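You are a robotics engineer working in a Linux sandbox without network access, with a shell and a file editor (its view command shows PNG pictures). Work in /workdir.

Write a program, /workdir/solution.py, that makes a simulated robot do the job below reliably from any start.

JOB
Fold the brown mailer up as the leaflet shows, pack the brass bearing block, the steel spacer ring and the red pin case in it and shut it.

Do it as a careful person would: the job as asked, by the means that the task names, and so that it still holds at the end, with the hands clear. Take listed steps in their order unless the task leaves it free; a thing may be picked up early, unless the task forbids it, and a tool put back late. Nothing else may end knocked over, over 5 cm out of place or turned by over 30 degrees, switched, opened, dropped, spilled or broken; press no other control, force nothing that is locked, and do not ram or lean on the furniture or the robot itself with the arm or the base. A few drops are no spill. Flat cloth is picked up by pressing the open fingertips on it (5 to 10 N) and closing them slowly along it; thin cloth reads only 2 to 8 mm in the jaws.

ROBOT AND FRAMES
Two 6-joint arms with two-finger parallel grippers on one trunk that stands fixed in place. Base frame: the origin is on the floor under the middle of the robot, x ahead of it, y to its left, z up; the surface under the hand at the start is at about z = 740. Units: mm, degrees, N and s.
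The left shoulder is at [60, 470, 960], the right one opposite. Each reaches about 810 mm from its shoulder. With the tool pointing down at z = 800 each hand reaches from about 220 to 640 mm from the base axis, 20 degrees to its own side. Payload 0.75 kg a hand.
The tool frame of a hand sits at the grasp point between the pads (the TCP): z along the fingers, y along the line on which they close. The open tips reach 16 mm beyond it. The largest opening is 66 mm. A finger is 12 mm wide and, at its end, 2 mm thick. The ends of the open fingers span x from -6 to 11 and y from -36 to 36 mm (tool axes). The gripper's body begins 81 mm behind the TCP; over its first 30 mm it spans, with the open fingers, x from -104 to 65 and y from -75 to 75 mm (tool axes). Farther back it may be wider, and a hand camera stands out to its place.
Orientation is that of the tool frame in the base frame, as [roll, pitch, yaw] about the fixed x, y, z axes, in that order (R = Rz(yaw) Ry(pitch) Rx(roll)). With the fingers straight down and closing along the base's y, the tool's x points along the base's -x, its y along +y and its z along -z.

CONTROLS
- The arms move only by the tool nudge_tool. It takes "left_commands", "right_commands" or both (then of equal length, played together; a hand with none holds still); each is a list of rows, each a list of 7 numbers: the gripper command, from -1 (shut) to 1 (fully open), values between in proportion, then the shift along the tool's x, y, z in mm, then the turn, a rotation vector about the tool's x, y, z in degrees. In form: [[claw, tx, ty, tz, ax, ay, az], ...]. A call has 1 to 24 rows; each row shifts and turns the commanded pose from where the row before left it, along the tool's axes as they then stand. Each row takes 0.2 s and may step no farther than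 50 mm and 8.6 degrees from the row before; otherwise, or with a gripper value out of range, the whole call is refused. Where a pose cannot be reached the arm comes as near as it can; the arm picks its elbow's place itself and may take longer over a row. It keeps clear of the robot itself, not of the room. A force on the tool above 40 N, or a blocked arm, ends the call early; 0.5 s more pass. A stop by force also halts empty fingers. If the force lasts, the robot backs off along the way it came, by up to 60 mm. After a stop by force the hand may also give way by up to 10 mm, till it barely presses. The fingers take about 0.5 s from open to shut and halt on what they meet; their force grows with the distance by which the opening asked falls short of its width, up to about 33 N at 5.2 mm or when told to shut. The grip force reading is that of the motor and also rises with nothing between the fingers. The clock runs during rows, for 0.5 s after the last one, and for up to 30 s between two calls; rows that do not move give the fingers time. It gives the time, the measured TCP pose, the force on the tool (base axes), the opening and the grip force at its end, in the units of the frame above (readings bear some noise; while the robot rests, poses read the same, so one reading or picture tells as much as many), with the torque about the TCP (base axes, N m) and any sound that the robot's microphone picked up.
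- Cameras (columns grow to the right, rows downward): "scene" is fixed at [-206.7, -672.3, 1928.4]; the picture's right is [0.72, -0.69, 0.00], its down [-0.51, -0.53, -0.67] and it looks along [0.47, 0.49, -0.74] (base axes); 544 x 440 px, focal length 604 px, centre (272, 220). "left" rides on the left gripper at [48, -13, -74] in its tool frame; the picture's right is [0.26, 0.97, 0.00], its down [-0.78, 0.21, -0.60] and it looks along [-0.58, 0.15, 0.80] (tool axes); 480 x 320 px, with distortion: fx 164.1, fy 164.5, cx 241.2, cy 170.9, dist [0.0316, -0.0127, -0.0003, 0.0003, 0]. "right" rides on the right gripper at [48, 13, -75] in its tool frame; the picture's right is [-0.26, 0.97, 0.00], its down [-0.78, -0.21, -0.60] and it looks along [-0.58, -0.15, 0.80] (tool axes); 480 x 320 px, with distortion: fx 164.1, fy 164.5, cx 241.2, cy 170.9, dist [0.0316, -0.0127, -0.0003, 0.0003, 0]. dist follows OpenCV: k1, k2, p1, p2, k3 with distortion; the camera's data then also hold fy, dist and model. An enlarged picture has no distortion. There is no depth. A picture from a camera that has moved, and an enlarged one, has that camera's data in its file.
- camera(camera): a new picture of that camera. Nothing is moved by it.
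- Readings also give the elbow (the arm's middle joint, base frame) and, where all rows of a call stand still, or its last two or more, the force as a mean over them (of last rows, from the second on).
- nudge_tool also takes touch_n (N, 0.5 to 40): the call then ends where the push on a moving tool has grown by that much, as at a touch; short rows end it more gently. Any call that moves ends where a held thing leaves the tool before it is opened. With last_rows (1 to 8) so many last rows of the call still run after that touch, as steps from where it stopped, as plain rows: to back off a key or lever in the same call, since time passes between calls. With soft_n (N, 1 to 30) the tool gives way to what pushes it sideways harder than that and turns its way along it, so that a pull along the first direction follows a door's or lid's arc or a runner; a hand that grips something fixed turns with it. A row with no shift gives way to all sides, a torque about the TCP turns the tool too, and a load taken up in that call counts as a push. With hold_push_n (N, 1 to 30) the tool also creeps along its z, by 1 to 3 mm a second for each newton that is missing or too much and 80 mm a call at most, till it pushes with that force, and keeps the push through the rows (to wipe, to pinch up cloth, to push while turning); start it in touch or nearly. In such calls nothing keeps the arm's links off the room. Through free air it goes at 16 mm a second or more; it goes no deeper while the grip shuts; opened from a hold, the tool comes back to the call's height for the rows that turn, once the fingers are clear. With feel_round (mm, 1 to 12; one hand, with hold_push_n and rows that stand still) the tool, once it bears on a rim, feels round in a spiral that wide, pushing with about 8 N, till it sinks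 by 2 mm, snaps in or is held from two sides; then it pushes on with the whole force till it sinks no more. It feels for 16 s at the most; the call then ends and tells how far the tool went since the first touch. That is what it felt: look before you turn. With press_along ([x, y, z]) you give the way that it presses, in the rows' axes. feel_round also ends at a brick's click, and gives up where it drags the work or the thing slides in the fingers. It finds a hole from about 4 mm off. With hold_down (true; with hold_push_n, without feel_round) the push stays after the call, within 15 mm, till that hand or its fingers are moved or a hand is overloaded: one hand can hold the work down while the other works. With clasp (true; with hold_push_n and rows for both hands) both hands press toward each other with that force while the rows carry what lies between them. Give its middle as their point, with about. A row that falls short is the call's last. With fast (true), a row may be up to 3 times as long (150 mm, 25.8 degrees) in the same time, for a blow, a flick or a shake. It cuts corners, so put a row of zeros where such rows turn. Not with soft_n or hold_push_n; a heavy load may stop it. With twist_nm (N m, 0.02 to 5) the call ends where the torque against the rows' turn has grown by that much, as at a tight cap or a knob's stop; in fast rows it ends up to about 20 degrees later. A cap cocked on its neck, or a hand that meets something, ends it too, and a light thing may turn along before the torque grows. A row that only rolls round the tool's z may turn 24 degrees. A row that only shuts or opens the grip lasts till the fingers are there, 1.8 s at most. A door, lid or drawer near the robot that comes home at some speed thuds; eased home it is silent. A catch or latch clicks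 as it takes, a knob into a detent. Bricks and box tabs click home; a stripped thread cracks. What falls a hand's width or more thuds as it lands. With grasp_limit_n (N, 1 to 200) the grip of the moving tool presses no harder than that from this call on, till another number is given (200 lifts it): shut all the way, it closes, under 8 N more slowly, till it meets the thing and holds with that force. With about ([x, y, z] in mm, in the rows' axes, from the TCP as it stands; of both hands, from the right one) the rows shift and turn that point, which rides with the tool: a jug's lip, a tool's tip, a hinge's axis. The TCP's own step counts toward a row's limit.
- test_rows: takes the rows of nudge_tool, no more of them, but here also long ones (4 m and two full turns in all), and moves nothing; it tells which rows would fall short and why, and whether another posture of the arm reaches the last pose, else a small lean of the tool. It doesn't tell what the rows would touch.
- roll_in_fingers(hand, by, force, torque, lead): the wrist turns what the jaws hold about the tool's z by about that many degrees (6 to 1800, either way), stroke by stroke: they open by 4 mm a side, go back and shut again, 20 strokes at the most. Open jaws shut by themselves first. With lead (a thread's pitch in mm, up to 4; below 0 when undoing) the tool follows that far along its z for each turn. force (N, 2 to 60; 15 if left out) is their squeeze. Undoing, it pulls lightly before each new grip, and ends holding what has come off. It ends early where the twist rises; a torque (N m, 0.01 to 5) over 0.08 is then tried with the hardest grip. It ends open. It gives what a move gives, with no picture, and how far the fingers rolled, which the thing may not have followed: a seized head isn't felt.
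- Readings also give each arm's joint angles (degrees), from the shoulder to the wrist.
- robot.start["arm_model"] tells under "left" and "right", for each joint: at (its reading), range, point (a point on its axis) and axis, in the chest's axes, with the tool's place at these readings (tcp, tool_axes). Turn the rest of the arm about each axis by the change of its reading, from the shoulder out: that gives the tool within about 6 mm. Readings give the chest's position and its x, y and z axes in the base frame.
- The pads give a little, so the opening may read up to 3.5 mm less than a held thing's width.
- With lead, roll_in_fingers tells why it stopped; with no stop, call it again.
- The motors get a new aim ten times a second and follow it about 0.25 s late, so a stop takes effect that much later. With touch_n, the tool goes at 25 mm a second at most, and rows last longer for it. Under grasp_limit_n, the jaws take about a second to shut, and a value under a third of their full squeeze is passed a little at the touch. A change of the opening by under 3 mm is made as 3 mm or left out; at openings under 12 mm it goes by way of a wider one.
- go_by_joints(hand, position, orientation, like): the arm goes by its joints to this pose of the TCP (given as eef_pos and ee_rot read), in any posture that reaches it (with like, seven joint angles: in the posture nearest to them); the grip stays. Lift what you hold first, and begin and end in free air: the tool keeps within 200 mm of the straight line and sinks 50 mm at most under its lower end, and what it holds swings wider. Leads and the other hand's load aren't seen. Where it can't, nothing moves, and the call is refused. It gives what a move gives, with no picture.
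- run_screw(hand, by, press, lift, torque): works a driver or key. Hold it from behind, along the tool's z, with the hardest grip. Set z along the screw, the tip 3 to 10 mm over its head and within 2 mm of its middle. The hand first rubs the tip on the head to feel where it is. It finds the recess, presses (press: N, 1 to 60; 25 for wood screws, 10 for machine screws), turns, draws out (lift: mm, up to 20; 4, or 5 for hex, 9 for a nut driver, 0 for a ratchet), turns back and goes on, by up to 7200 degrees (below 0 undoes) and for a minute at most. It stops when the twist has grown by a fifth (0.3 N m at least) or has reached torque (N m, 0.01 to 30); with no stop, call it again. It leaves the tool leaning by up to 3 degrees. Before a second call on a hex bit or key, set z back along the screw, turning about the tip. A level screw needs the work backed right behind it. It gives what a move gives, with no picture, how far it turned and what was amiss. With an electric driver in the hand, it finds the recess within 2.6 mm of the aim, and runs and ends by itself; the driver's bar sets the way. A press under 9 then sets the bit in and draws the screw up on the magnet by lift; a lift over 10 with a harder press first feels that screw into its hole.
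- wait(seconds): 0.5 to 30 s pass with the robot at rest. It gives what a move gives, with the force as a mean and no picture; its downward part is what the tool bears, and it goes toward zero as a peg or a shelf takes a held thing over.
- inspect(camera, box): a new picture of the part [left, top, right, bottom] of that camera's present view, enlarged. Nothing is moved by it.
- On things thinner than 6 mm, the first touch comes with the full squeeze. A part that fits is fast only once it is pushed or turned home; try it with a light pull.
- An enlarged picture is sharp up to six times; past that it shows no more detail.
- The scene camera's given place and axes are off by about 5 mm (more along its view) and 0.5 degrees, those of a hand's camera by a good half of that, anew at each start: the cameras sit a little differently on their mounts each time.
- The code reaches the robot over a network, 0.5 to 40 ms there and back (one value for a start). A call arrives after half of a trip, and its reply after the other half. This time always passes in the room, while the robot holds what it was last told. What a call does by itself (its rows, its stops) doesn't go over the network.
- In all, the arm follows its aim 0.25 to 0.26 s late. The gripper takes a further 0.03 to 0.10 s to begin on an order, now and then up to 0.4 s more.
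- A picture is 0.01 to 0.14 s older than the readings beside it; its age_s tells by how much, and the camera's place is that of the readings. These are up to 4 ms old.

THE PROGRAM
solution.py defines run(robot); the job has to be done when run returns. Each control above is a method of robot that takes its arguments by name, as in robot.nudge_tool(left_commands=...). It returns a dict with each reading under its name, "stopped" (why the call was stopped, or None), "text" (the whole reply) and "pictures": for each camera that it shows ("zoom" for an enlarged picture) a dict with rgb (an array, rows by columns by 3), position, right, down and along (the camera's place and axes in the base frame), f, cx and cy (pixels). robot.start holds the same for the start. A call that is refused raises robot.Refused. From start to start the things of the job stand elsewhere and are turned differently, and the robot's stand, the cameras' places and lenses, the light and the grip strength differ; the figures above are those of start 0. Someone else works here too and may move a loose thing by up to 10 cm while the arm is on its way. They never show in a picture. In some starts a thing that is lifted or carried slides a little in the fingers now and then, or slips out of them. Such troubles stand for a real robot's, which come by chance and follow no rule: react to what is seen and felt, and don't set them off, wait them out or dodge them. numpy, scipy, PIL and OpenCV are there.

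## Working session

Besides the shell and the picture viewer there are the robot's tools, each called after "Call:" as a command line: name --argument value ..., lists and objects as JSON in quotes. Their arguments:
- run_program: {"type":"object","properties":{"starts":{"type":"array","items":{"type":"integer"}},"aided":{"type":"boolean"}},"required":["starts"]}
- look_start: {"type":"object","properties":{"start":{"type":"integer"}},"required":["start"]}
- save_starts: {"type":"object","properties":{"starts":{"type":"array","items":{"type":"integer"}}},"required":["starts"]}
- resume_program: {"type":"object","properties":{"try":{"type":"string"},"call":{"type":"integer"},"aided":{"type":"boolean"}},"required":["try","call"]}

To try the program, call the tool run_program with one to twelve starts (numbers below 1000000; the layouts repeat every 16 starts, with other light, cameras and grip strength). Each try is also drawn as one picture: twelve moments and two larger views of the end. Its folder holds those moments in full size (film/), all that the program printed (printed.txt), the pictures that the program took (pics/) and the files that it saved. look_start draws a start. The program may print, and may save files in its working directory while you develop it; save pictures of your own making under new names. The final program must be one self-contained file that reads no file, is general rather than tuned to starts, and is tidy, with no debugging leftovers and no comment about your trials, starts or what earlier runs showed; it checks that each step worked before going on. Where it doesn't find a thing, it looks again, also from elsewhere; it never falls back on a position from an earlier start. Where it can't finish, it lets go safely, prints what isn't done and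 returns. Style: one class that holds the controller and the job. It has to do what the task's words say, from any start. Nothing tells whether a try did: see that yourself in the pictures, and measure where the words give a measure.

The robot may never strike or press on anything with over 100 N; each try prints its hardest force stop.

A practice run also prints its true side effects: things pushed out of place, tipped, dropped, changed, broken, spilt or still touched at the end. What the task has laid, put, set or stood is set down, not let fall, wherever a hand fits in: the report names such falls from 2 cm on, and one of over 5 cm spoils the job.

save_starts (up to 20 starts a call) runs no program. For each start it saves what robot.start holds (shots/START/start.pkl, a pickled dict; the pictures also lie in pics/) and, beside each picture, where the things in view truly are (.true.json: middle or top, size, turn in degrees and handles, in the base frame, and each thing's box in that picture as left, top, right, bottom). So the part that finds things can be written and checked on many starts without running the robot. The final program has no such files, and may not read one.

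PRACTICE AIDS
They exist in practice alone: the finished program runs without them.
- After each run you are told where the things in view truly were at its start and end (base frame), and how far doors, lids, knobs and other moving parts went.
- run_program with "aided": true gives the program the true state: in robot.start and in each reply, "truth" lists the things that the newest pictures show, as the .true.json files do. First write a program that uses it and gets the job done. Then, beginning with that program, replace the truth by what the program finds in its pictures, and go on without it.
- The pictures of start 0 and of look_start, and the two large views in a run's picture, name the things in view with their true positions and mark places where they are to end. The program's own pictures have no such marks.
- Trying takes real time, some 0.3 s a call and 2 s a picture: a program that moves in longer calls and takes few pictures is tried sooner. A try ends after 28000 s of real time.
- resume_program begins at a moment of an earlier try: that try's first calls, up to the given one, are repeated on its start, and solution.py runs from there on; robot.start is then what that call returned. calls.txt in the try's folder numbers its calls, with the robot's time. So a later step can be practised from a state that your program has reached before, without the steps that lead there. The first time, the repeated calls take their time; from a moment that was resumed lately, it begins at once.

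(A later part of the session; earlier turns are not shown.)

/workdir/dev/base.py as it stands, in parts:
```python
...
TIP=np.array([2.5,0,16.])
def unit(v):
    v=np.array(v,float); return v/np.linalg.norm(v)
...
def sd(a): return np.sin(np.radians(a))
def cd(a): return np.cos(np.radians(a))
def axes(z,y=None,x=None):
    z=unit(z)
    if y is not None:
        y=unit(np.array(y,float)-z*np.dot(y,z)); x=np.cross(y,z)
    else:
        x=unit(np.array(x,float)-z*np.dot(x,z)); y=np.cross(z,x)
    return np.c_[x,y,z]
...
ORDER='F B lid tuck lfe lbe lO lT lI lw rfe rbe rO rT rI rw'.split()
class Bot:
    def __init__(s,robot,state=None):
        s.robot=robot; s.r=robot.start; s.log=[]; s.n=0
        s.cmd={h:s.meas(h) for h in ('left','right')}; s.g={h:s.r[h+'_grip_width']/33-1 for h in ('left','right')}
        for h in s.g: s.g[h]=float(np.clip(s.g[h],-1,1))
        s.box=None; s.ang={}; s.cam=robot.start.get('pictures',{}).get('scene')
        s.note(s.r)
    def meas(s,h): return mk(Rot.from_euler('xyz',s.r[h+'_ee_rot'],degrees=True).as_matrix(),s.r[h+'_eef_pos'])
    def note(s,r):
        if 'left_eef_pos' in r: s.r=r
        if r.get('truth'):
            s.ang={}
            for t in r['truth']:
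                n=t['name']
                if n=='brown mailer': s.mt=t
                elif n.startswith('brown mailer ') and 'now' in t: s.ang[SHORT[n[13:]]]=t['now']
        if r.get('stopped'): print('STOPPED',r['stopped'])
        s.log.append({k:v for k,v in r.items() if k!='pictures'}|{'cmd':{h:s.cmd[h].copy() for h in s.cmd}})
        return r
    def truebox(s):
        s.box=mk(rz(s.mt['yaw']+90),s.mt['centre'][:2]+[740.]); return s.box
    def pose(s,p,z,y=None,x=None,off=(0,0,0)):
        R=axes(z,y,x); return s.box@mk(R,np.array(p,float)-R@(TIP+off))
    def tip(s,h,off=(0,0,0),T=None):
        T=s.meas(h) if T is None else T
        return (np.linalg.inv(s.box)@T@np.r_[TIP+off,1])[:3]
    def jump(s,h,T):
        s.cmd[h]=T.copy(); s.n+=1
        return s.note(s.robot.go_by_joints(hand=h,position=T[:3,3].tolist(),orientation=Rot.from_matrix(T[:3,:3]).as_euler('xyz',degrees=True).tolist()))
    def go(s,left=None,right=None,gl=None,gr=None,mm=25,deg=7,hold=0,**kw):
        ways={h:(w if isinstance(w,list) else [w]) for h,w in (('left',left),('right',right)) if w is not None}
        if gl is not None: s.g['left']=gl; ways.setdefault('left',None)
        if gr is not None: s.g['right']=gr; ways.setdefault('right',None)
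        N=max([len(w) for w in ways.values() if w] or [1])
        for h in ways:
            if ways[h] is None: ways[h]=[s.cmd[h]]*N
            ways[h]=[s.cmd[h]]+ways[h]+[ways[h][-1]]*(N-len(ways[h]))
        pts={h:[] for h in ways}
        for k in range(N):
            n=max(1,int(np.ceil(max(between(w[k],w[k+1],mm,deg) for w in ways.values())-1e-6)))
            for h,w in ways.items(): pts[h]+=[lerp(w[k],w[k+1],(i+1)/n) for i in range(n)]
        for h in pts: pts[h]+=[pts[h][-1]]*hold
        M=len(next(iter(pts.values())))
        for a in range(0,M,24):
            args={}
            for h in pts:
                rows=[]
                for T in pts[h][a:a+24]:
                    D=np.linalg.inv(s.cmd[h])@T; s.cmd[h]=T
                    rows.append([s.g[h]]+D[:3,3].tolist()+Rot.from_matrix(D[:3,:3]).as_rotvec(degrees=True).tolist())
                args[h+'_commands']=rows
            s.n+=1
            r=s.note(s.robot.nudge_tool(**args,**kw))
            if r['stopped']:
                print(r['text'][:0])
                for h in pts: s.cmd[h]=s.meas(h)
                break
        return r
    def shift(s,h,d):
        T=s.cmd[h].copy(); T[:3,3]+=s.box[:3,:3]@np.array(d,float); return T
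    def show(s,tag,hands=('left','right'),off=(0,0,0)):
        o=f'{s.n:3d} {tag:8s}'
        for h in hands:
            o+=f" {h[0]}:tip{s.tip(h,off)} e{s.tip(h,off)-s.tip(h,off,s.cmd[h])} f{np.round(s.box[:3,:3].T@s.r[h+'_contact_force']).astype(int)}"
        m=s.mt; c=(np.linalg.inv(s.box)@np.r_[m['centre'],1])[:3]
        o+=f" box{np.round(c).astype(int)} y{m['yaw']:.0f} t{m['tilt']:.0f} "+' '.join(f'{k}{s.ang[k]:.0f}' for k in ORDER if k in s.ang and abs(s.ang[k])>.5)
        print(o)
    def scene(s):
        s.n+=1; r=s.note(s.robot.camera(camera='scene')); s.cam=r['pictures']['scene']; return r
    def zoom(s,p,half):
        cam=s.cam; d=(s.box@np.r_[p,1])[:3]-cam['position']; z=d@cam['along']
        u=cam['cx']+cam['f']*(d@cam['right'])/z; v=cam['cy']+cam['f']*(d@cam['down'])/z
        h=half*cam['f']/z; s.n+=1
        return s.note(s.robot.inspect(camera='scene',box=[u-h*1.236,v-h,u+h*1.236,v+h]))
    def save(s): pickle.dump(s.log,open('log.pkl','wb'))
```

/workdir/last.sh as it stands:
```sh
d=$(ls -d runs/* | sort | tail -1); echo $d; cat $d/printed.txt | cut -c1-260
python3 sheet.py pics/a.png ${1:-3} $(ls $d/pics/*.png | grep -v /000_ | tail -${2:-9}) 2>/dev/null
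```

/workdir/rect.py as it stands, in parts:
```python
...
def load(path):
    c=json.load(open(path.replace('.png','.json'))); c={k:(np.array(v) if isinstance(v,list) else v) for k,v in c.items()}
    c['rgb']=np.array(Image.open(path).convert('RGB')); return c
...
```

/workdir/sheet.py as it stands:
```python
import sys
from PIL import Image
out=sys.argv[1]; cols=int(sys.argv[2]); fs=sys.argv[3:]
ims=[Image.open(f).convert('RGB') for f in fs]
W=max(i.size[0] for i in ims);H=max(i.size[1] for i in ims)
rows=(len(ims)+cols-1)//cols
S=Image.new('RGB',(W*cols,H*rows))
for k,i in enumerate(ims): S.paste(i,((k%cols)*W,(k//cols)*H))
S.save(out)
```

View /workdir/pics/a.png

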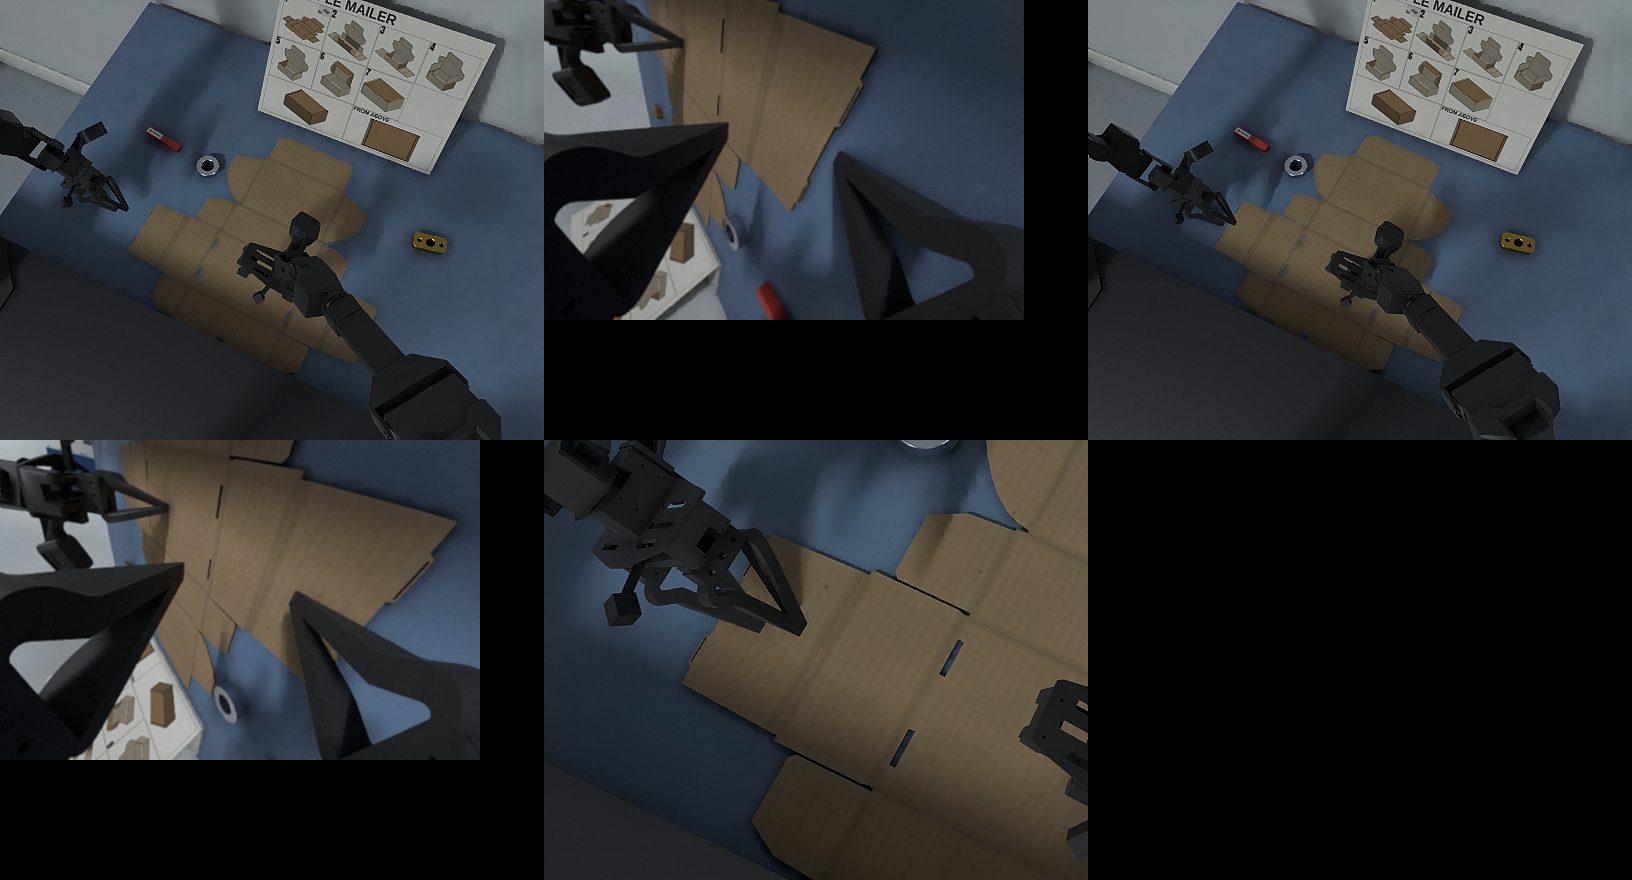

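```bash
cd /workdir && python3 - <<'E'
s=open('dev/base.py').read()
s=s.replace("class Bot:","""_LOG=open('log.txt','w')
def print(*a):
    _LOG.write(' '.join(str(x) for x in a)+'\\n'); _LOG.flush()
class Bot:""")
s=s.replace("                print(r['text'][:0])\n","")
s=s.replace("print('STOPPED',r['stopped'])","print('STOPPED',r['stopped'][:90])")
s=s.replace("    def show(s,","""    def settle(s,h,T,n=2,tol=0.7):
        for k in range(n):
            M=s.meas(h); d=(T@np.r_[TIP,1]-M@np.r_[TIP,1])[:3]
            if np.linalg.norm(d)<tol: break
            C=s.cmd[h].copy(); C[:3,3]+=d; s.go(**{h:C})
    def touch(s,h,d=(0,0,-1),step=1.5,most=30,off=(0,0,0)):
        d=unit(d); lag=0
        for k in range(int(most/step)):
            p=s.tip(h,off); s.go(**{h:s.shift(h,d*step)}); m=(s.tip(h,off)-p)@d
            if m<0.35*step and k>0: return True
        return False
    def show(s,""")
open('dev/base.py','w').write(s)
E
sed -i 's#cat $d/printed.txt#cat $d/log.txt $d/printed.txt#' last.sh
cat > dev/e1.py <<'E'
import time
def run(robot):
    b=Bot(robot); b.truebox(); t0=time.time()
    b.jump('left',b.pose([0,285,80],[0,-cd(70),-sd(70)],x=[-1,0,0],off=(0,0,0)))
    zr=[0,sd(25),-cd(25)]
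    b.jump('right',b.pose([0,-20,60],zr,x=[-1,0,0]))
    b.scene()
    print(robot.test_rows(left_commands=[[1,0,0,1,0,0,0]])['text'])
    b.go(gr=-1,hold=3)
    b.go(right=b.pose([0,-20,15],zr,x=[-1,0,0])); b.touch('right'); b.go(right=b.shift('right',[0,0,-3])); b.show('hold',['right'])
    for e in (80,65,50,35):
        b.truebox()
        z=[0,-cd(e),-sd(e)]
        R=axes(z,x=[-1,0,0]); sgn=-np.sign(R[2,1]); off=(0,34*sgn,0)
        P=lambda y,h: b.pose([0,y,h],z,x=[-1,0,0],off=off)
        print('e',e)
        b.go(left=P(290,40)); b.go(left=P(268,12)); b.settle('left',P(265,7)); b.touch('left',off=off); b.show('down',['left'],off)
        b.go(left=b.shift('left',[0,0,1.5])); 
        for k in range(4):
            b.go(left=b.shift('left',[0,-4,0])); b.show('in',['left'],off)
        for k in range(4):
            b.go(left=b.shift('left',[0,-1,4])); b.show('up',['left'],off)
        robot.camera(camera='left')
        b.go(left=b.shift('left',[0,40,10])); b.show('out',['left'],off)
    print(time.time()-t0,b.n,b.r['time'])
    b.zoom([400,0,0],10)
    b.save()
E
cat dev/base.py dev/e1.py > solution.py
```

```text
(no output)
```

Call:
run_program --starts '[14]' --aided true

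```text
start 14: the program ran to its end; ended at 71 s after 95 calls; force stops 0; side effects: sample box is still touched; picture: runs/006_start14/film.png
truly, at the start (base frame, mm): brown mailer middle [320.0, -9.0, 741.0], turned -92.0 degrees; brass bearing block middle [547.0, -320.0, 748.0], turned 101.0 degrees; brown mailer inside top [324.0, -9.0, 743.0], turned -92.0 degrees; steel spacer ring middle [512.0, 187.0, 748.0], turned -93.0 degrees; red pin case middle [531.0, 311.0, 749.0], turned 82.0 degrees; brown mailer left inner wall middle [327.0, 215.0, 741.0], turned to 0.0 degrees (shut 90.0, open 0.0); brown mailer left wall top middle [326.0, 176.0, 741.0], turned to 0.0 degrees (shut 90.0, open 0.0); brown mailer left outer wall middle [325.0, 136.0, 741.0], turned to 0.0 degrees (shut 90.0, open 0.0); brown mailer left back ear middle [426.0, 123.0, 741.0], turned to 0.0 degrees (shut 90.0, open 0.0); brown mailer left front ear middle [223.0, 129.0, 741.0], turned to -0.0 degrees (shut 90.0, open 0.0); brown mailer left lid wing middle [529.0, 109.0, 741.0], turned to 0.0 degrees (shut 90.0, open 0.0); brown mailer right outer wall middle [316.0, -154.0, 741.0], turned to -0.0 degrees (shut 90.0, open 0.0); brown mailer right wall top middle [315.0, -194.0, 741.0], turned to 0.0 degrees (shut 90.0, open 0.0); brown mailer right back ear middle [418.0, -147.0, 741.0], turned to 0.0 degrees (shut 90.0, open 0.0); brown mailer back wall middle [423.0, -12.0, 741.0], turned to -0.0 degrees (shut 90.0, open 0.0); brown mailer right inner wall middle [314.0, -233.0, 741.0], turned to 0.0 degrees (shut 90.0, open 0.0)
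truly, at the end (base frame, mm): brown mailer middle [321.0, -8.0, 741.0], turned -92.0 degrees; brass bearing block middle [547.0, -320.0, 748.0], turned 101.0 degrees; brown mailer inside top [325.0, -8.0, 743.0], turned -92.0 degrees; steel spacer ring middle [512.0, 187.0, 748.0], turned -93.0 degrees; red pin case middle [531.0, 311.0, 749.0], turned 82.0 degrees; brown mailer left inner wall middle [328.0, 216.0, 743.0], turned to 0.9 degrees (shut 90.0, open 0.0); brown mailer front wall middle [219.0, -5.0, 742.0], turned to 0.1 degrees (shut 90.0, open 0.0); brown mailer left wall top middle [327.0, 177.0, 742.0], turned to 0.8 degrees (shut 90.0, open 0.0); brown mailer back wall middle [425.0, -11.0, 741.0], turned to 0.0 degrees (shut 90.0, open 0.0); brown mailer right outer wall middle [317.0, -153.0, 742.0], turned to 0.0 degrees (shut 90.0, open 0.0); brown mailer left outer wall middle [326.0, 137.0, 741.0], turned to -0.0 degrees (shut 90.0, open 0.0); brown mailer right front ear middle [216.0, -140.0, 742.0], turned to 0.0 degrees (shut 90.0, open 0.0); brown mailer right back ear middle [419.0, -146.0, 742.0], turned to 0.0 degrees (shut 90.0, open 0.0); brown mailer right wall top middle [316.0, -193.0, 742.0], turned to -0.0 degrees (shut 90.0, open 0.0); brown mailer left back ear middle [427.0, 124.0, 742.0], turned to 0.0 degrees (shut 90.0, open 0.0); brown mailer left front ear middle [224.0, 130.0, 742.0], turned to -0.0 degrees (shut 90.0, open 0.0)
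truly, parts that move: brown mailer left inner wall turns from 90 (shut) to 0 (open) degrees: 0 at the start, 0 to 2.3 on the way, 0.9 at the end; brown mailer left wall top turns from 90 (shut) to 0 (open) degrees: 0 at the start, 0 to 2.6 on the way, 0.8 at the end; brown mailer left outer wall turns from 90 (shut) to 0 (open) degrees: 0 at the start, 0 to 5 on the way, -0 at the end; brown mailer left back ear turns from 90 (shut) to 0 (open) degrees: 0 at the start, 0 to 0 on the way, 0 at the end; brown mailer left front ear turns from 90 (shut) to 0 (open) degrees: -0 at the start, -0 to -0 on the way, -0 at the end; brown mailer left lid wing turns from 90 (shut) to 0 (open) degrees: 0 at the start, 0 to 0 on the way, 0 at the end; brown mailer right outer wall turns from 90 (shut) to 0 (open) degrees: -0 at the start, -0 to -0 on the way, 0 at the end; brown mailer right wall top turns from 90 (shut) to 0 (open) degrees: 0 at the start, 0 to 0 on the way, -0 at the end
```

```bash
cd /workdir && bash last.sh
```

```text
runs/006_start14
every row is in reach
 11 hold     r:tip[ -0.7 -23.2   2.7] e[-0.7 -3.2 -1.8] f[-2 -5 10] box[1 1 1] y-92 t0 
e 80
 21 down     l:tip[  0.6 263.6   0.2] e[-3.4  4.5 -2.7] f[-3  4  7] box[0 0 1] y-92 t0 
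 23 in       l:tip[  0.7 263.7   0.3] e[-3.4  8.6 -4.1] f[-4  7  4] box[0 0 1] y-92 t0 
 24 in       l:tip[  0.8 263.5   0.3] e[-3.3 12.4 -4.1] f[-7 11  8] box[0 1 1] y-92 t0 
 25 in       l:tip[  0.7 263.8   0.3] e[-3.4 16.7 -4.1] f[-8 13 11] box[0 1 1] y-92 t0 
 26 in       l:tip[  1.4 260.9   0.4] e[-2.7 17.8 -4. ] f[-8 13 11] box[0 1 1] y-92 t0 
 27 up       l:tip[  1.3 260.7   0.6] e[-2.8 18.6 -7.8] f[-5 12  1] box[0 1 1] y-92 t0 
 28 up       l:tip[  1.3 260.8   1.7] e[ -2.8  19.7 -10.7] f[-2 10 -1] box[0 1 1] y-92 t0 
 29 up       l:tip[  1.4 260.7   2.4] e[ -2.7  20.6 -14. ] f[ 1  9 -6] box[0 1 1] y-92 t0 lO1
 30 up       l:tip[  1.5 260.5   6.5] e[ -2.6  21.4 -13.9] f[ 2  8 -6] box[0 1 1] y-92 t0 lO2
 31 out      l:tip[  0.3 281.2  22.8] e[-3.8  2.1 -7.6] f[ 5 -4 -5] box[0 1 1] y-92 t0 lT1 lI1
e 65
 41 down     l:tip[  0.7 264.1   0.6] e[-2.8  3.7 -1. ] f[-3  2  8] box[0 0 1] y-92 t0 lT1 lI1
 43 in       l:tip[  0.7 264.2   0.6] e[-2.8  7.7 -2.6] f[-5  7  6] box[0 0 1] y-92 t0 lT1 lI1
 44 in       l:tip[  0.8 263.8   0.6] e[-2.7 11.3 -2.5] f[-8 11 11] box[0 0 1] y-92 t0 lT1 lI1
 45 in       l:tip[  1.  263.8   0.6] e[-2.5 15.3 -2.5] f[-11  15  16] box[0 0 1] y-92 t0 lT1 lI1
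 46 in       l:tip[  0.8 263.6   0.4] e[-2.7 19.2 -2.8] f[-14  20  19] box[0 0 1] y-92 t0 lT1 lI1
 47 up       l:tip[  1.3 258.5   1. ] e[-2.2 15.1 -6.2] f[-6 11  2] box[ 0 -1  1] y-92 t0 lT1 lI1
 48 up       l:tip[  1.4 258.5   1.2] e[ -2.1  16.  -10. ] f[-2  9 -3] box[ 0 -1  1] y-92 t0 lT1 lI1
 49 up       l:tip[  1.3 258.5   1.9] e[ -2.2  17.  -13.3] f[ 1  8 -7] box[ 0 -1  1] y-92 t0 lT1 lI1
 50 up       l:tip[  1.2 258.2   5.9] e[ -2.3  17.8 -13.2] f[ 1  7 -8] box[ 0 -1  1] y-92 t0 lO2 lT1 lI1
 51 out      l:tip[ -0.3 282.   21.4] e[-3.8  1.5 -7.8] f[ 5 -3 -6] box[ 0 -1  1] y-92 t0 lT1 lI1
e 50
 60 down     l:tip[ -0.1 264.6   1.3] e[-5.4  3.9 -1.6] f[-6  4 10] box[0 0 1] y-92 t0 lT1 lI1
 62 in       l:tip[ -0.1 264.5   1.3] e[-5.4  7.8 -3.1] f[-7  7 10] box[0 0 1] y-92 t0 lT1 lI1
 63 in       l:tip[ -0.  264.4   1.2] e[-5.3 11.8 -3.1] f[-10  13  16] box[0 0 1] y-92 t0 lT1 lI1
 64 in       l:tip[  0.2 264.4   1.2] e[-5.  15.7 -3.2] f[-13  17  19] box[0 1 1] y-92 t0 lT1 lI1
 65 in       l:tip[  0.3 264.2   1.1] e[-4.9 19.5 -3.2] f[-14  22  23] box[0 1 1] y-92 t0 lT1 lI1
 66 up       l:tip[  2.9 255.4   2.8] e[-2.3 11.7 -5.5] f[-4  8  4] box[0 0 1] y-92 t0 lO2 lT2 lI1
 67 up       l:tip[  0.5 250.9   3.3] e[-4.8  8.2 -9. ] f[-2  3 -5] box[0 0 1] y-92 t0 lO3 lT2 lI2
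 68 up       l:tip[ -0.4 250.3   5.5] e[ -5.6   8.6 -10.8] f[-1  3 -6] box[0 0 1] y-92 t0 lO4 lT2 lI2
 69 up       l:tip[ -0.2 248.3   8.9] e[ -5.4   7.7 -11.5] f[ 1  1 -8] box[0 0 1] y-92 t0 lO5 lT3 lI2
 70 out      l:tip[  1.  280.   21.5] e[-4.2 -0.7 -8.8] f[ 5 -2 -6] box[0 0 1] y-92 t0 lT1 lI1
e 35
 79 down     l:tip[ -0.8 264.5   1.3] e[-4.8  3.5 -1.1] f[-6  7 14] box[0 0 1] y-92 t0 lT1 lI1
 81 in       l:tip[ -0.6 264.5   1.3] e[-4.6  7.5 -2.6] f[-7 11 11] box[0 0 1] y-92 t0 lT1 lI1
 82 in       l:tip[ -0.  264.1   1.6] e[-4.1 11.1 -2.3] f[-9 16 15] box[0 0 1] y-92 t0 lT1 lI1
 83 in       l:tip[  0.8 263.4   1.3] e[-3.3 14.4 -2.6] f[-11  20  17] box[0 0 1] y-92 t0 lT1 lI1
 84 in       l:tip[  2.9 262.    1.5] e[-1.1 17.  -2.4] f[-10  21  19] box[0 0 1] y-92 t0 lT1 lI1
 85 up       l:tip[ -0.3 248.2   1.8] e[-4.3  4.2 -6.1] f[-3  2  0] box[0 0 1] y-92 t0 lO2 lT2 lI2
 86 up       l:tip[ -1.1 247.6   2.5] e[-5.2  4.6 -9.4] f[ 1  2 -7] box[0 0 1] y-92 t0 lO2 lT2 lI2
 87 up       l:tip[ -0.9 246.5   6.4] e[-4.9  4.5 -9.4] f[ 1  2 -7] box[0 0 1] y-92 t0 lO4 lT2 lI2
 88 up       l:tip[  0.  245.5  10.8] e[-4.   4.5 -9.1] f[ 1  1 -8] box[0 0 1] y-92 t0 lO5 lT2 lI2
 89 out      l:tip[  0.8 281.6  22.4] e[-3.3  0.6 -7.5] f[ 4 -2 -7] box[0 0 1] y-92 t0 lT1 lI1
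177.70871257781982 89 71.4
```

```bash
cd /workdir && tail -9 runs/006_start14/calls.txt && python3 - <<'E'
import pickle
L=pickle.load(open('runs/006_start14/log.pkl','rb'))
for i in range(85,len(L)): print(i,L[i].get('time'))
s=open('dev/base.py').read()
s=s.replace("""        s.robot=robot; s.r=robot.start; s.log=[]; s.n=0
""","""        s.robot=robot; s.r=robot.start; s.log=[]; s.n=0; s.mt=None
""")
s=s.replace("""        s.note(s.r)
""","""        if STATE: s.__dict__.update(pickle.loads(STATE))
        s.note(s.r)
""",1)
s=s.replace("|{'cmd':{h:s.cmd[h].copy() for h in s.cmd}})","|{'cmd':{h:s.cmd[h].copy() for h in s.cmd},'state':pickle.dumps({k:getattr(s,k) for k in ('cmd','g','box','n','r','mt')}|{'r':{k:v for k,v in s.r.items() if k!='pictures'},'cam':s.cam and {k:v for k,v in s.cam.items() if k!='rgb'}}),'n':s.n})")
s=s.replace("    def save(s)","    def hand(s,h): s.n+=1; return s.note(s.robot.camera(camera=h))\n    def wait(s,t): s.n+=1; return s.note(s.robot.wait(seconds=t))\n    def save(s)")
open('dev/base.py','w').write(s)
E
cat > build.py <<'E'
import sys,pickle,glob
st=None
if len(sys.argv)>2:
    d=glob.glob(f'runs/{sys.argv[2]}*')[0]; n=int(sys.argv[3])
    L=pickle.load(open(d+'/log.pkl','rb'))
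    st=[l for l in L if l['n']==n][-1]['state']; print(d)
src=f'STATE={st!r}\n'+open('dev/base.py').read()+open(sys.argv[1]).read()
src+='''
_run=run
def run(robot):
    b=Bot(robot)
    try: _run(b)
    except Exception:
        import traceback; print(traceback.format_exc())
    b.save()
    robot.inspect(camera='scene',box=[0,0,12,10])
'''
open('solution.py','w').write(src)
E
```

```text
87 66.7 s nudge_tool
88 67.5 s nudge_tool
89 68.2 s nudge_tool
90 69.0 s nudge_tool
91 69.7 s nudge_tool
92 70.4 s nudge_tool
93 70.5 s camera
94 71.4 s nudge_tool
95 71.4 s inspect
85 68.2
86 69.0
87 69.7
88 70.4
89 71.4
90 None
```

```bash
cd /workdir && cat > dev/e1.py <<'E'
def run(b):
    b.cmd={h:np.array(v) for h,v in CMD.items()}; b.g={'left':1,'right':-1}; b.n=92; b.scene(); b.truebox()
    z=[0,-cd(35),-sd(35)]
    R=axes(z,x=[-1,0,0]); sgn=-np.sign(R[2,1]); off=(0,34*sgn,0)
    P=lambda y,h: b.pose([4,y-4,h+5],z,x=[-1,0,0],off=off)
    A=lambda a,r=130: P(108.3+r*cd(a),r*sd(a))
    cur=5
    for a,back in ((20,3),(45,5),(70,15),(95,30),(120,50)):
        b.go(left=[A(t) for t in np.linspace(cur,a,6)[1:]]); b.show(f'a{a}',['left'],off)
        b.go(left=[A(t) for t in np.linspace(a,back,4)[1:]],mm=40); b.show(f'back',['left'],off); cur=back
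    b.wait(5); b.show('wait',[])
    b.zoom([0,100,50],180)
E
python3 build.py dev/e1.py; python3 - <<'E'
import pickle
L=pickle.load(open('/workdir/runs/006_start14/log.pkl','rb'))
s=open('/workdir/solution.py').read()
open('/workdir/solution.py','w').write('CMD='+repr({h:v.tolist() for h,v in L[88]['cmd'].items()})+'\n'+s)
E
```

```text
(no output)
```

Call:
resume_program --try "006_start14" --call 92 --aided true

```text
start 14: the program ran to its end; ended at 94 s after 14 calls; force stops 0; side effects: sample box is still touched; picture: runs/007_start14/film.png
truly, at the start (base frame, mm): brown mailer middle [320.0, -9.0, 741.0], turned -92.0 degrees; brass bearing block middle [547.0, -320.0, 748.0], turned 101.0 degrees; brown mailer inside top [324.0, -9.0, 743.0], turned -92.0 degrees; steel spacer ring middle [512.0, 187.0, 748.0], turned -93.0 degrees; red pin case middle [531.0, 311.0, 749.0], turned 82.0 degrees; brown mailer left inner wall middle [327.0, 215.0, 741.0], turned to 0.0 degrees (shut 90.0, open 0.0); brown mailer left wall top middle [326.0, 176.0, 741.0], turned to 0.0 degrees (shut 90.0, open 0.0); brown mailer left outer wall middle [325.0, 136.0, 741.0], turned to 0.0 degrees (shut 90.0, open 0.0); brown mailer left back ear middle [426.0, 123.0, 741.0], turned to 0.0 degrees (shut 90.0, open 0.0); brown mailer left front ear middle [223.0, 129.0, 741.0], turned to -0.0 degrees (shut 90.0, open 0.0); brown mailer left lid wing middle [529.0, 109.0, 741.0], turned to 0.0 degrees (shut 90.0, open 0.0); brown mailer right outer wall middle [316.0, -154.0, 741.0], turned to -0.0 degrees (shut 90.0, open 0.0); brown mailer right wall top middle [315.0, -194.0, 741.0], turned to 0.0 degrees (shut 90.0, open 0.0); brown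 mailer right back ear middle [418.0, -147.0, 741.0], turned to 0.0 degrees (shut 90.0, open 0.0); brown mailer back wall middle [423.0, -12.0, 741.0], turned to -0.0 degrees (shut 90.0, open 0.0); brown mailer right inner wall middle [314.0, -233.0, 741.0], turned to 0.0 degrees (shut 90.0, open 0.0)
truly, at the end (base frame, mm): brown mailer middle [322.0, -8.0, 741.0], turned -92.0 degrees; brass bearing block middle [547.0, -320.0, 748.0], turned 101.0 degrees; brown mailer inside top [326.0, -8.0, 743.0], turned -92.0 degrees; steel spacer ring middle [512.0, 187.0, 748.0], turned -93.0 degrees; red pin case middle [531.0, 311.0, 749.0], turned 82.0 degrees; brown mailer left inner wall middle [327.0, 166.0, 837.0], turned to 1.4 degrees (shut 90.0, open 0.0); brown mailer left wall top middle [327.0, 145.0, 804.0], turned to 1.3 degrees (shut 90.0, open 0.0); brown mailer front wall middle [219.0, -4.0, 742.0], turned to 0.0 degrees (shut 90.0, open 0.0); brown mailer back wall middle [425.0, -11.0, 741.0], turned to 0.0 degrees (shut 90.0, open 0.0); brown mailer left outer wall middle [326.0, 122.0, 771.0], turned to 54.8 degrees (shut 90.0, open 0.0); brown mailer right outer wall middle [317.0, -153.0, 742.0], turned to 0.0 degrees (shut 90.0, open 0.0); brown mailer right front ear middle [216.0, -139.0, 742.0], turned to 0.0 degrees (shut 90.0, open 0.0); brown mailer right back ear middle [419.0, -146.0, 742.0], turned to 0.0 degrees (shut 90.0, open 0.0); brown mailer right wall top middle [316.0, -192.0, 742.0], turned to -0.0 degrees (shut 90.0, open 0.0); brown mailer left back ear middle [428.0, 124.0, 741.0], turned to 0.0 degrees (shut 90.0, open 0.0); brown mailer left front ear middle [225.0, 131.0, 742.0], turned to -0.0 degrees (shut 90.0, open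 0.0)
truly, parts that move: brown mailer left inner wall turns from 90 (shut) to 0 (open) degrees: 0 at the start, 0 to 6 on the way, 1.4 at the end; brown mailer left wall top turns from 90 (shut) to 0 (open) degrees: 0 at the start, 0 to 6.9 on the way, 1.3 at the end; brown mailer left outer wall turns from 90 (shut) to 0 (open) degrees: 0 at the start, 0 to 117.4 on the way, 54.8 at the end; brown mailer left back ear turns from 90 (shut) to 0 (open) degrees: 0 at the start, 0 to 0 on the way, 0 at the end; brown mailer left front ear turns from 90 (shut) to 0 (open) degrees: -0 at the start, -0 to -0 on the way, -0 at the end; brown mailer left lid wing turns from 90 (shut) to 0 (open) degrees: 0 at the start, 0 to 0 on the way, 0 at the end; brown mailer right outer wall turns from 90 (shut) to 0 (open) degrees: -0 at the start, -0 to -0 on the way, 0 at the end; brown mailer right wall top turns from 90 (shut) to 0 (open) degrees: 0 at the start, 0 to 0 on the way, -0 at the end
```

```bash
cd /workdir; bash last.sh
```

```text
runs/007_start14
 94 a20      l:tip[  0.3 231.5  39.5] e[-3.7  5.  -9.9] f[ 4  0 -8] box[1 0 1] y-92 t0 lO14 lT7 lI6
 95 back     l:tip[ -1.5 235.4   8.6] e[-5.5  1.3 -3.2] f[-5  1  5] box[1 0 1] y-92 t0 lO5 lT4 lI4
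 96 a45      l:tip[ -0.5 203.9  85.3] e[ -4.5   7.7 -11.6] f[ 1  1 -7] box[1 0 1] y-92 t0 lO37 lT7 lI6
 97 back     l:tip[ -0.5 234.1  14.5] e[-4.5  0.3 -1.9] f[ 0 -1  3] box[1 0 1] y-92 t0 lO13 lT1 lI1
 98 a70      l:tip[  0.7 156.  112.4] e[ -3.3   7.3 -14.7] f[ 0  3 -5] box[1 0 1] y-92 t0 lO64 lT6 lI5
 99 back     l:tip[  1.7 229.   37.2] e[-2.3 -0.9 -1.5] f[ 2 -2  3] box[1 0 1] y-92 t0 lO27 lT1 lI1
100 a95      l:tip[  1.7 101.9 126.2] e[-2.3  8.9 -8.3] f[-6  6  3] box[1 0 1] y-92 t0 lO91 lT4 lI4
101 back     l:tip[  1.5 217.8  67.8] e[-2.5  1.  -2.2] f[ 1 -1  3] box[1 0 1] y-92 t0 lO40 lT1 lI1
102 a120     l:tip[  2.5  47.9 109.5] e[-1.5  8.6 -8.1] f[-5  6  2] box[1 0 1] y-92 t0 lO117 lT4 lI3
103 back     l:tip[  2.1 188.7  98.8] e[-1.9  0.8 -5.8] f[ 3 -2  0] box[1 0 1] y-92 t0 lO55 lT1 lI1
104 wait     box[1 0 1] y-92 t0 lO55 lT1 lI1
```

```bash
cd /workdir
cat > dev/e1.py <<'E'
def run(b):
    b.cmd={h:np.array(v) for h,v in CMD.items()}; b.g={'left':1,'right':-1}; b.n=92; b.scene(); b.truebox()
    zr=[0,sd(25),-cd(25)]
    b.go(right=[b.shift('right',[0,0,15]),b.pose([0,-75,20],zr,x=[-1,0,0]),b.pose([0,-75,4],zr,x=[-1,0,0])]); b.show('hold',['right'])
    z=[0,-cd(35),-sd(35)]
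    R=axes(z,x=[-1,0,0]); sgn=-np.sign(R[2,1]); off=(0,34*sgn,0)
    P=lambda y,h: b.pose([4,y-4,h+5],z,x=[-1,0,0],off=off)
    A=lambda a,r=130: P(108.3+r*cd(a),r*sd(a))
    b.go(left=[A(t) for t in np.linspace(5,110,6)[1:]],mm=40); b.show('a110',['left'],off)
    b.go(left=A(50,150),gl=-1,mm=40); b.show('back',['left'])
    z=[0,-cd(50),-sd(50)]
    A=lambda a,r=65: b.pose([0,108.3+r*cd(a)+4*sd(a)-4,r*sd(a)+1.5-4*cd(a)+4],z,x=[-1,0,0])
    b.go(left=A(50,150),mm=40)
    b.go(left=[b.pose([0,200,60],z,x=[-1,0,0]),A(50,90),A(80,80),A(110),A(135)],mm=40); b.show('a135',['left'])
    for a in (150,160,170,180,184):
        b.go(left=A(a)); b.show(f'a{a}',['left'])
    b.zoom([0,60,30],150)
    b.go(left=[A(150),A(120),A(90),A(60)],mm=40); b.show('back',['left'])
    b.zoom([0,60,30],150)
E
cat > cmd92.py <<'E'
import pickle
L=pickle.load(open('/workdir/runs/006_start14/log.pkl','rb'))
s=open('/workdir/solution.py').read()
open('/workdir/solution.py','w').write('CMD='+repr({h:v.tolist() for h,v in L[88]['cmd'].items()})+'\n'+s)
E
python3 build.py dev/e1.py; python3 cmd92.py
```

```text
(no output)
```

Call:
resume_program --try "006_start14" --call 92 --aided true

```text
start 14: the program ran to its end; ended at 84 s after 15 calls; force stops 0; side effects: sample box is still touched; picture: runs/008_start14/film.png
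truly, at the start (base frame, mm): brown mailer middle [320.0, -9.0, 741.0], turned -92.0 degrees; brass bearing block middle [547.0, -320.0, 748.0], turned 101.0 degrees; brown mailer inside top [324.0, -9.0, 743.0], turned -92.0 degrees; steel spacer ring middle [512.0, 187.0, 748.0], turned -93.0 degrees; red pin case middle [531.0, 311.0, 749.0], turned 82.0 degrees; brown mailer left inner wall middle [327.0, 215.0, 741.0], turned to 0.0 degrees (shut 90.0, open 0.0); brown mailer left wall top middle [326.0, 176.0, 741.0], turned to 0.0 degrees (shut 90.0, open 0.0); brown mailer left outer wall middle [325.0, 136.0, 741.0], turned to 0.0 degrees (shut 90.0, open 0.0); brown mailer left back ear middle [426.0, 123.0, 741.0], turned to 0.0 degrees (shut 90.0, open 0.0); brown mailer left front ear middle [223.0, 129.0, 741.0], turned to -0.0 degrees (shut 90.0, open 0.0); brown mailer left lid wing middle [529.0, 109.0, 741.0], turned to 0.0 degrees (shut 90.0, open 0.0); brown mailer right outer wall middle [316.0, -154.0, 741.0], turned to -0.0 degrees (shut 90.0, open 0.0); brown mailer right wall top middle [315.0, -194.0, 741.0], turned to 0.0 degrees (shut 90.0, open 0.0); brown mailer right back ear middle [418.0, -147.0, 741.0], turned to 0.0 degrees (shut 90.0, open 0.0); brown mailer back wall middle [423.0, -12.0, 741.0], turned to -0.0 degrees (shut 90.0, open 0.0); brown mailer right inner wall middle [314.0, -233.0, 741.0], turned to 0.0 degrees (shut 90.0, open 0.0)
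truly, at the end (base frame, mm): brown mailer middle [321.0, -9.0, 741.0], turned -92.0 degrees; brass bearing block middle [547.0, -320.0, 748.0], turned 101.0 degrees; brown mailer inside top [325.0, -10.0, 743.0], turned -92.0 degrees; steel spacer ring middle [512.0, 187.0, 748.0], turned -93.0 degrees; red pin case middle [531.0, 311.0, 749.0], turned 82.0 degrees; brown mailer left wall top middle [326.0, 162.0, 785.0], turned to -1.2 degrees (shut 90.0, open 0.0); brown mailer left outer wall middle [325.0, 129.0, 762.0], turned to 34.5 degrees (shut 90.0, open 0.0); brown mailer left inner wall middle [327.0, 195.0, 806.0], turned to -1.1 degrees (shut 90.0, open 0.0); brown mailer right outer wall middle [317.0, -154.0, 741.0], turned to 0.0 degrees (shut 90.0, open 0.0); brown mailer right wall top middle [316.0, -194.0, 742.0], turned to -0.0 degrees (shut 90.0, open 0.0); brown mailer right front ear middle [215.0, -142.0, 742.0], turned to 0.0 degrees (shut 90.0, open 0.0); brown mailer left front ear middle [223.0, 128.0, 742.0], turned to 0.0 degrees (shut 90.0, open 0.0); brown mailer left back ear middle [426.0, 123.0, 742.0], turned to 0.0 degrees (shut 90.0, open 0.0); brown mailer right back ear middle [419.0, -147.0, 742.0], turned to 0.0 degrees (shut 90.0, open 0.0); brown mailer front wall middle [218.0, -7.0, 742.0], turned to 0.1 degrees (shut 90.0, open 0.0); brown mailer back wall middle [424.0, -12.0, 741.0], turned to 0.0 degrees (shut 90.0, open 0.0)
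truly, parts that move: brown mailer left inner wall turns from 90 (shut) to 0 (open) degrees: 0 at the start, -1.1 to 5.6 on the way, -1.1 at the end; brown mailer left wall top turns from 90 (shut) to 0 (open) degrees: 0 at the start, -1.2 to 6.3 on the way, -1.2 at the end; brown mailer left outer wall turns from 90 (shut) to 0 (open) degrees: 0 at the start, 0 to 104.6 on the way, 34.5 at the end; brown mailer left back ear turns from 90 (shut) to 0 (open) degrees: 0 at the start, 0 to 0 on the way, 0 at the end; brown mailer left front ear turns from 90 (shut) to 0 (open) degrees: -0 at the start, -0 to -0 on the way, 0 at the end; brown mailer left lid wing turns from 90 (shut) to 0 (open) degrees: 0 at the start, 0 to 0 on the way, 0 at the end; brown mailer right outer wall turns from 90 (shut) to 0 (open) degrees: -0 at the start, -0 to -0 on the way, 0 at the end; brown mailer right wall top turns from 90 (shut) to 0 (open) degrees: 0 at the start, 0 to 0 on the way, -0 at the end
```

```bash
cd /workdir; sed -i 's#grep -v /000_ |#grep -v /000_ | head -n -1 |#' last.sh; bash last.sh
```

```text
runs/008_start14
 94 hold     r:tip[ -2.5 -74.8   2.9] e[-2.5  0.2 -1.1] f[1 2 6] box[ 0 -2  2] y-92 t0 lO5 lT2 lI2
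 95 a110     l:tip[ -0.2  68.1 117.6] e[-4.2  8.3 -9.5] f[-5  6  3] box[ 0 -1  1] y-92 t0 lO105 lT6 lI6
 96 back     l:tip[  2.7 180.3 138.7] e[-1.3 -0.9 -9.1] f[ 6 -4 -4] box[ 0 -1  1] y-92 t0 lO48 lT1 lI1
 98 a135     l:tip[-2.9 67.1 47.1] e[-2.9  5.9 -7.2] f[-4  5  4] box[ 0 -1  1] y-92 t0 lO34 lT-1 lI-1
 99 a150     l:tip[-2.2 55.3 34.1] e[-2.2  5.3 -7.4] f[-3  5  5] box[ 0 -1  1] y-92 t0 lO34 lT-1 lI-1
100 a160     l:tip[-2.1 51.3 23.8] e[-2.1  6.7 -7.7] f[-4  6  5] box[ 0 -1  1] y-92 t0 lO34 lT-1 lI-1
101 a170     l:tip[-2.1 47.7 12.5] e[-2.1  6.7 -8.2] f[-3  4  5] box[ 0 -1  1] y-92 t0 lO30 lT-1
102 a180     l:tip[-1.7 46.1  3.6] e[-1.7  6.8 -5.9] f[-5  6  8] box[ 0 -1  1] y-92 t0 lO23 lT-1
103 a184     l:tip[-0.8 44.2  3.7] e[-0.8  5.  -1.3] f[-6 10 14] box[ 0 -1  1] y-92 t0 lO23 lT-1
105 back     l:tip[ -3.2 141.6  49.7] e[ -3.2   1.3 -10.1] f[ 5 -5 -5] box[ 0 -1  1] y-92 t0 lO34 lT-1 lI-1
```

View /workdir/pics/a.png

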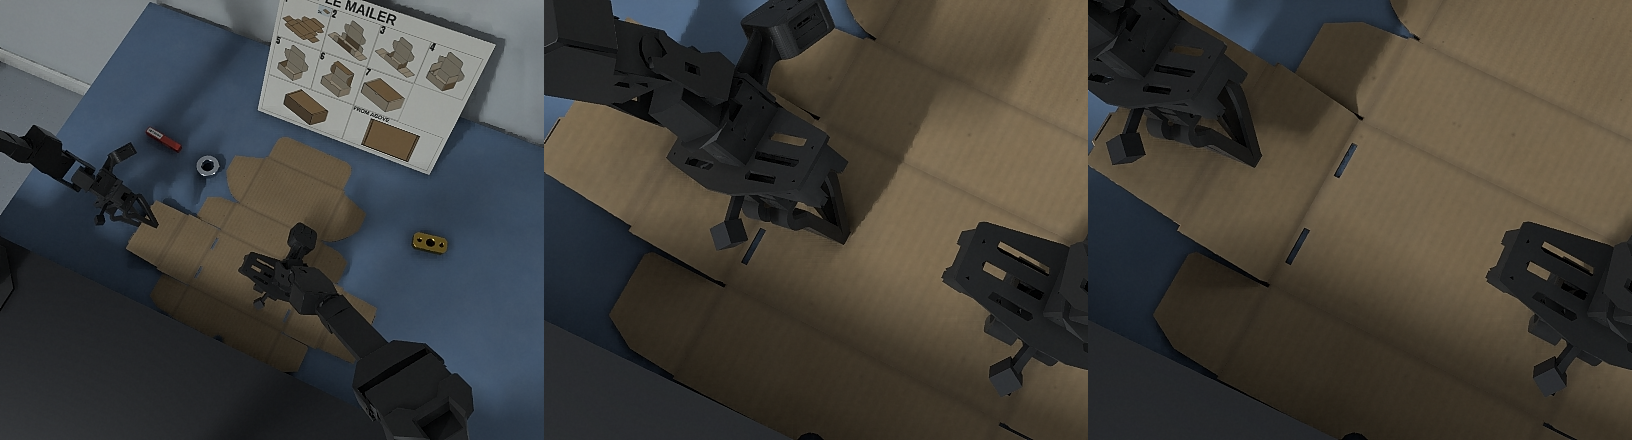

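```bash
cd /workdir && python3 - <<'E'
s=open('dev/e1.py').read()
s=s.replace("b.go(left=A(50,150),gl=-1,mm=40); b.show('back',['left'])","b.go(left=[A(70),A(30),A(10,160)],mm=45); b.go(gl=-1,hold=1); b.show('back',['left'])")
s=s.replace("    b.go(left=A(50,150),mm=40)\n","")
s=s.replace("z=[0,-cd(50),-sd(50)]","z=[0,-cd(45),-sd(45)]")
s=s.replace("[b.pose([0,200,60],z,x=[-1,0,0]),A(50,90),A(80,80),A(110),A(135)]","[b.pose([0,240,20],z,x=[-1,0,0]),A(45,110),A(80,100),A(110,85),A(135,70)]")
open('dev/e1.py','w').write(s)
E
python3 build.py dev/e1.py; python3 cmd92.py
```

```text
(no output)
```

Call:
resume_program --try "006_start14" --call 92 --aided true

```text
start 14: the program ran to its end; ended at 86 s after 15 calls; force stops 0; side effects: none; picture: runs/009_start14/film.png
truly, at the start (base frame, mm): brown mailer middle [320.0, -9.0, 741.0], turned -92.0 degrees; brass bearing block middle [547.0, -320.0, 748.0], turned 101.0 degrees; brown mailer inside top [324.0, -9.0, 743.0], turned -92.0 degrees; steel spacer ring middle [512.0, 187.0, 748.0], turned -93.0 degrees; red pin case middle [531.0, 311.0, 749.0], turned 82.0 degrees; brown mailer left inner wall middle [327.0, 215.0, 741.0], turned to 0.0 degrees (shut 90.0, open 0.0); brown mailer left wall top middle [326.0, 176.0, 741.0], turned to 0.0 degrees (shut 90.0, open 0.0); brown mailer left outer wall middle [325.0, 136.0, 741.0], turned to 0.0 degrees (shut 90.0, open 0.0); brown mailer left back ear middle [426.0, 123.0, 741.0], turned to 0.0 degrees (shut 90.0, open 0.0); brown mailer left front ear middle [223.0, 129.0, 741.0], turned to -0.0 degrees (shut 90.0, open 0.0); brown mailer left lid wing middle [529.0, 109.0, 741.0], turned to 0.0 degrees (shut 90.0, open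 0.0); brown mailer right outer wall middle [316.0, -154.0, 741.0], turned to -0.0 degrees (shut 90.0, open 0.0); brown mailer right wall top middle [315.0, -194.0, 741.0], turned to 0.0 degrees (shut 90.0, open 0.0); brown mailer right back ear middle [418.0, -147.0, 741.0], turned to 0.0 degrees (shut 90.0, open 0.0); brown mailer back wall middle [423.0, -12.0, 741.0], turned to -0.0 degrees (shut 90.0, open 0.0); brown mailer right inner wall middle [314.0, -233.0, 741.0], turned to 0.0 degrees (shut 90.0, open 0.0)
truly, at the end (base frame, mm): brown mailer middle [325.0, -19.0, 741.0], turned -91.0 degrees; brass bearing block middle [547.0, -320.0, 748.0], turned 101.0 degrees; brown mailer inside top [329.0, -19.0, 743.0], turned -91.0 degrees; steel spacer ring middle [512.0, 187.0, 748.0], turned -93.0 degrees; red pin case middle [531.0, 311.0, 749.0], turned 82.0 degrees; brown mailer left wall top middle [327.0, 163.0, 762.0], turned to -1.6 degrees (shut 90.0, open 0.0); brown mailer left inner wall middle [327.0, 191.0, 789.0], turned to 33.2 degrees (shut 90.0, open 0.0); brown mailer left outer wall middle [326.0, 124.0, 751.0], turned to 15.4 degrees (shut 90.0, open 0.0); brown mailer right outer wall middle [323.0, -164.0, 742.0], turned to 0.0 degrees (shut 90.0, open 0.0); brown mailer right wall top middle [323.0, -204.0, 742.0], turned to 0.0 degrees (shut 90.0, open 0.0); brown mailer right front ear middle [222.0, -153.0, 742.0], turned to 0.1 degrees (shut 90.0, open 0.0); brown mailer front wall middle [222.0, -18.0, 742.0], turned to 0.2 degrees (shut 90.0, open 0.0); brown mailer left back ear middle [428.0, 115.0, 742.0], turned to 0.2 degrees (shut 90.0, open 0.0); brown mailer right back ear middle [425.0, -155.0, 742.0], turned to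 0.0 degrees (shut 90.0, open 0.0); brown mailer left front ear middle [225.0, 117.0, 742.0], turned to 0.2 degrees (shut 90.0, open 0.0); brown mailer back wall middle [428.0, -20.0, 741.0], turned to -0.0 degrees (shut 90.0, open 0.0)
truly, parts that move: brown mailer left inner wall turns from 90 (shut) to 0 (open) degrees: 0 at the start, 0 to 37.1 on the way, 33.2 at the end; brown mailer left wall top turns from 90 (shut) to 0 (open) degrees: 0 at the start, -1.6 to 6.3 on the way, -1.6 at the end; brown mailer left outer wall turns from 90 (shut) to 0 (open) degrees: 0 at the start, 0 to 104.6 on the way, 15.4 at the end; brown mailer left back ear turns from 90 (shut) to 0 (open) degrees: 0 at the start, 0 to 0.2 on the way, 0.2 at the end; brown mailer left front ear turns from 90 (shut) to 0 (open) degrees: -0 at the start, -0 to 0.2 on the way, 0.2 at the end; brown mailer left lid wing turns from 90 (shut) to 0 (open) degrees: 0 at the start, 0 to 0 on the way, 0 at the end; brown mailer right outer wall turns from 90 (shut) to 0 (open) degrees: -0 at the start, -0 to -0 on the way, 0 at the end; brown mailer right wall top turns from 90 (shut) to 0 (open) degrees: 0 at the start, 0 to 0 on the way, 0 at the end
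```

```bash
cd /workdir; bash last.sh
```

```text
runs/009_start14
 94 hold     r:tip[ -2.5 -74.8   2.9] e[-2.5  0.2 -1.1] f[1 2 6] box[ 0 -2  2] y-92 t0 lO5 lT2 lI2
 95 a110     l:tip[ -0.2  68.1 117.6] e[-4.2  8.3 -9.5] f[-5  6  3] box[ 0 -1  1] y-92 t0 lO105 lT6 lI6
 97 back     l:tip[  1.8 240.4  59. ] e[-2.2 -2.  -1.6] f[2 0 4] box[ 0 -1  1] y-92 t0 lO20 lT3 lI4
STOPPED stopped in row 9 (left hand): the held thing left the tool; the commanded pose is now the 
 98 a135     l:tip[ -2.1 102.   85.7] e[0. 0. 0.] f[1 0 0] box[  4 -11   1] y-91 t0 lO16 lT-2 lI37
 99 a150     l:tip[-1.  53.3 43.1] e[-1.   3.3  1.6] f[-3  5  5] box[  4 -11   1] y-91 t0 lO16 lT-2 lI37
100 a160     l:tip[ 0.6 48.4 32.8] e[0.6 3.8 1.3] f[-4  5  5] box[  4 -11   1] y-91 t0 lO16 lT-2 lI37
101 a170     l:tip[-0.1 44.8 21.3] e[-0.1  3.8  0.5] f[-4  4  5] box[  4 -11   1] y-91 t0 lO16 lT-2 lI37
102 a180     l:tip[ 0.7 42.7 10.9] e[0.7 3.4 1.4] f[-4  4  5] box[  4 -11   1] y-91 t0 lO16 lT-2 lI37
103 a184     l:tip[ 1.  42.6  6.3] e[1.  3.5 1.3] f[-3  4  6] box[  4 -11   1] y-91 t0 lO13 lT-1 lI37
105 back     l:tip[ -0.2 138.6  57.3] e[-0.2 -1.6 -2.4] f[ 6 -5 -6] box[  4 -11   1] y-91 t0 lO15 lT-2 lI33
```

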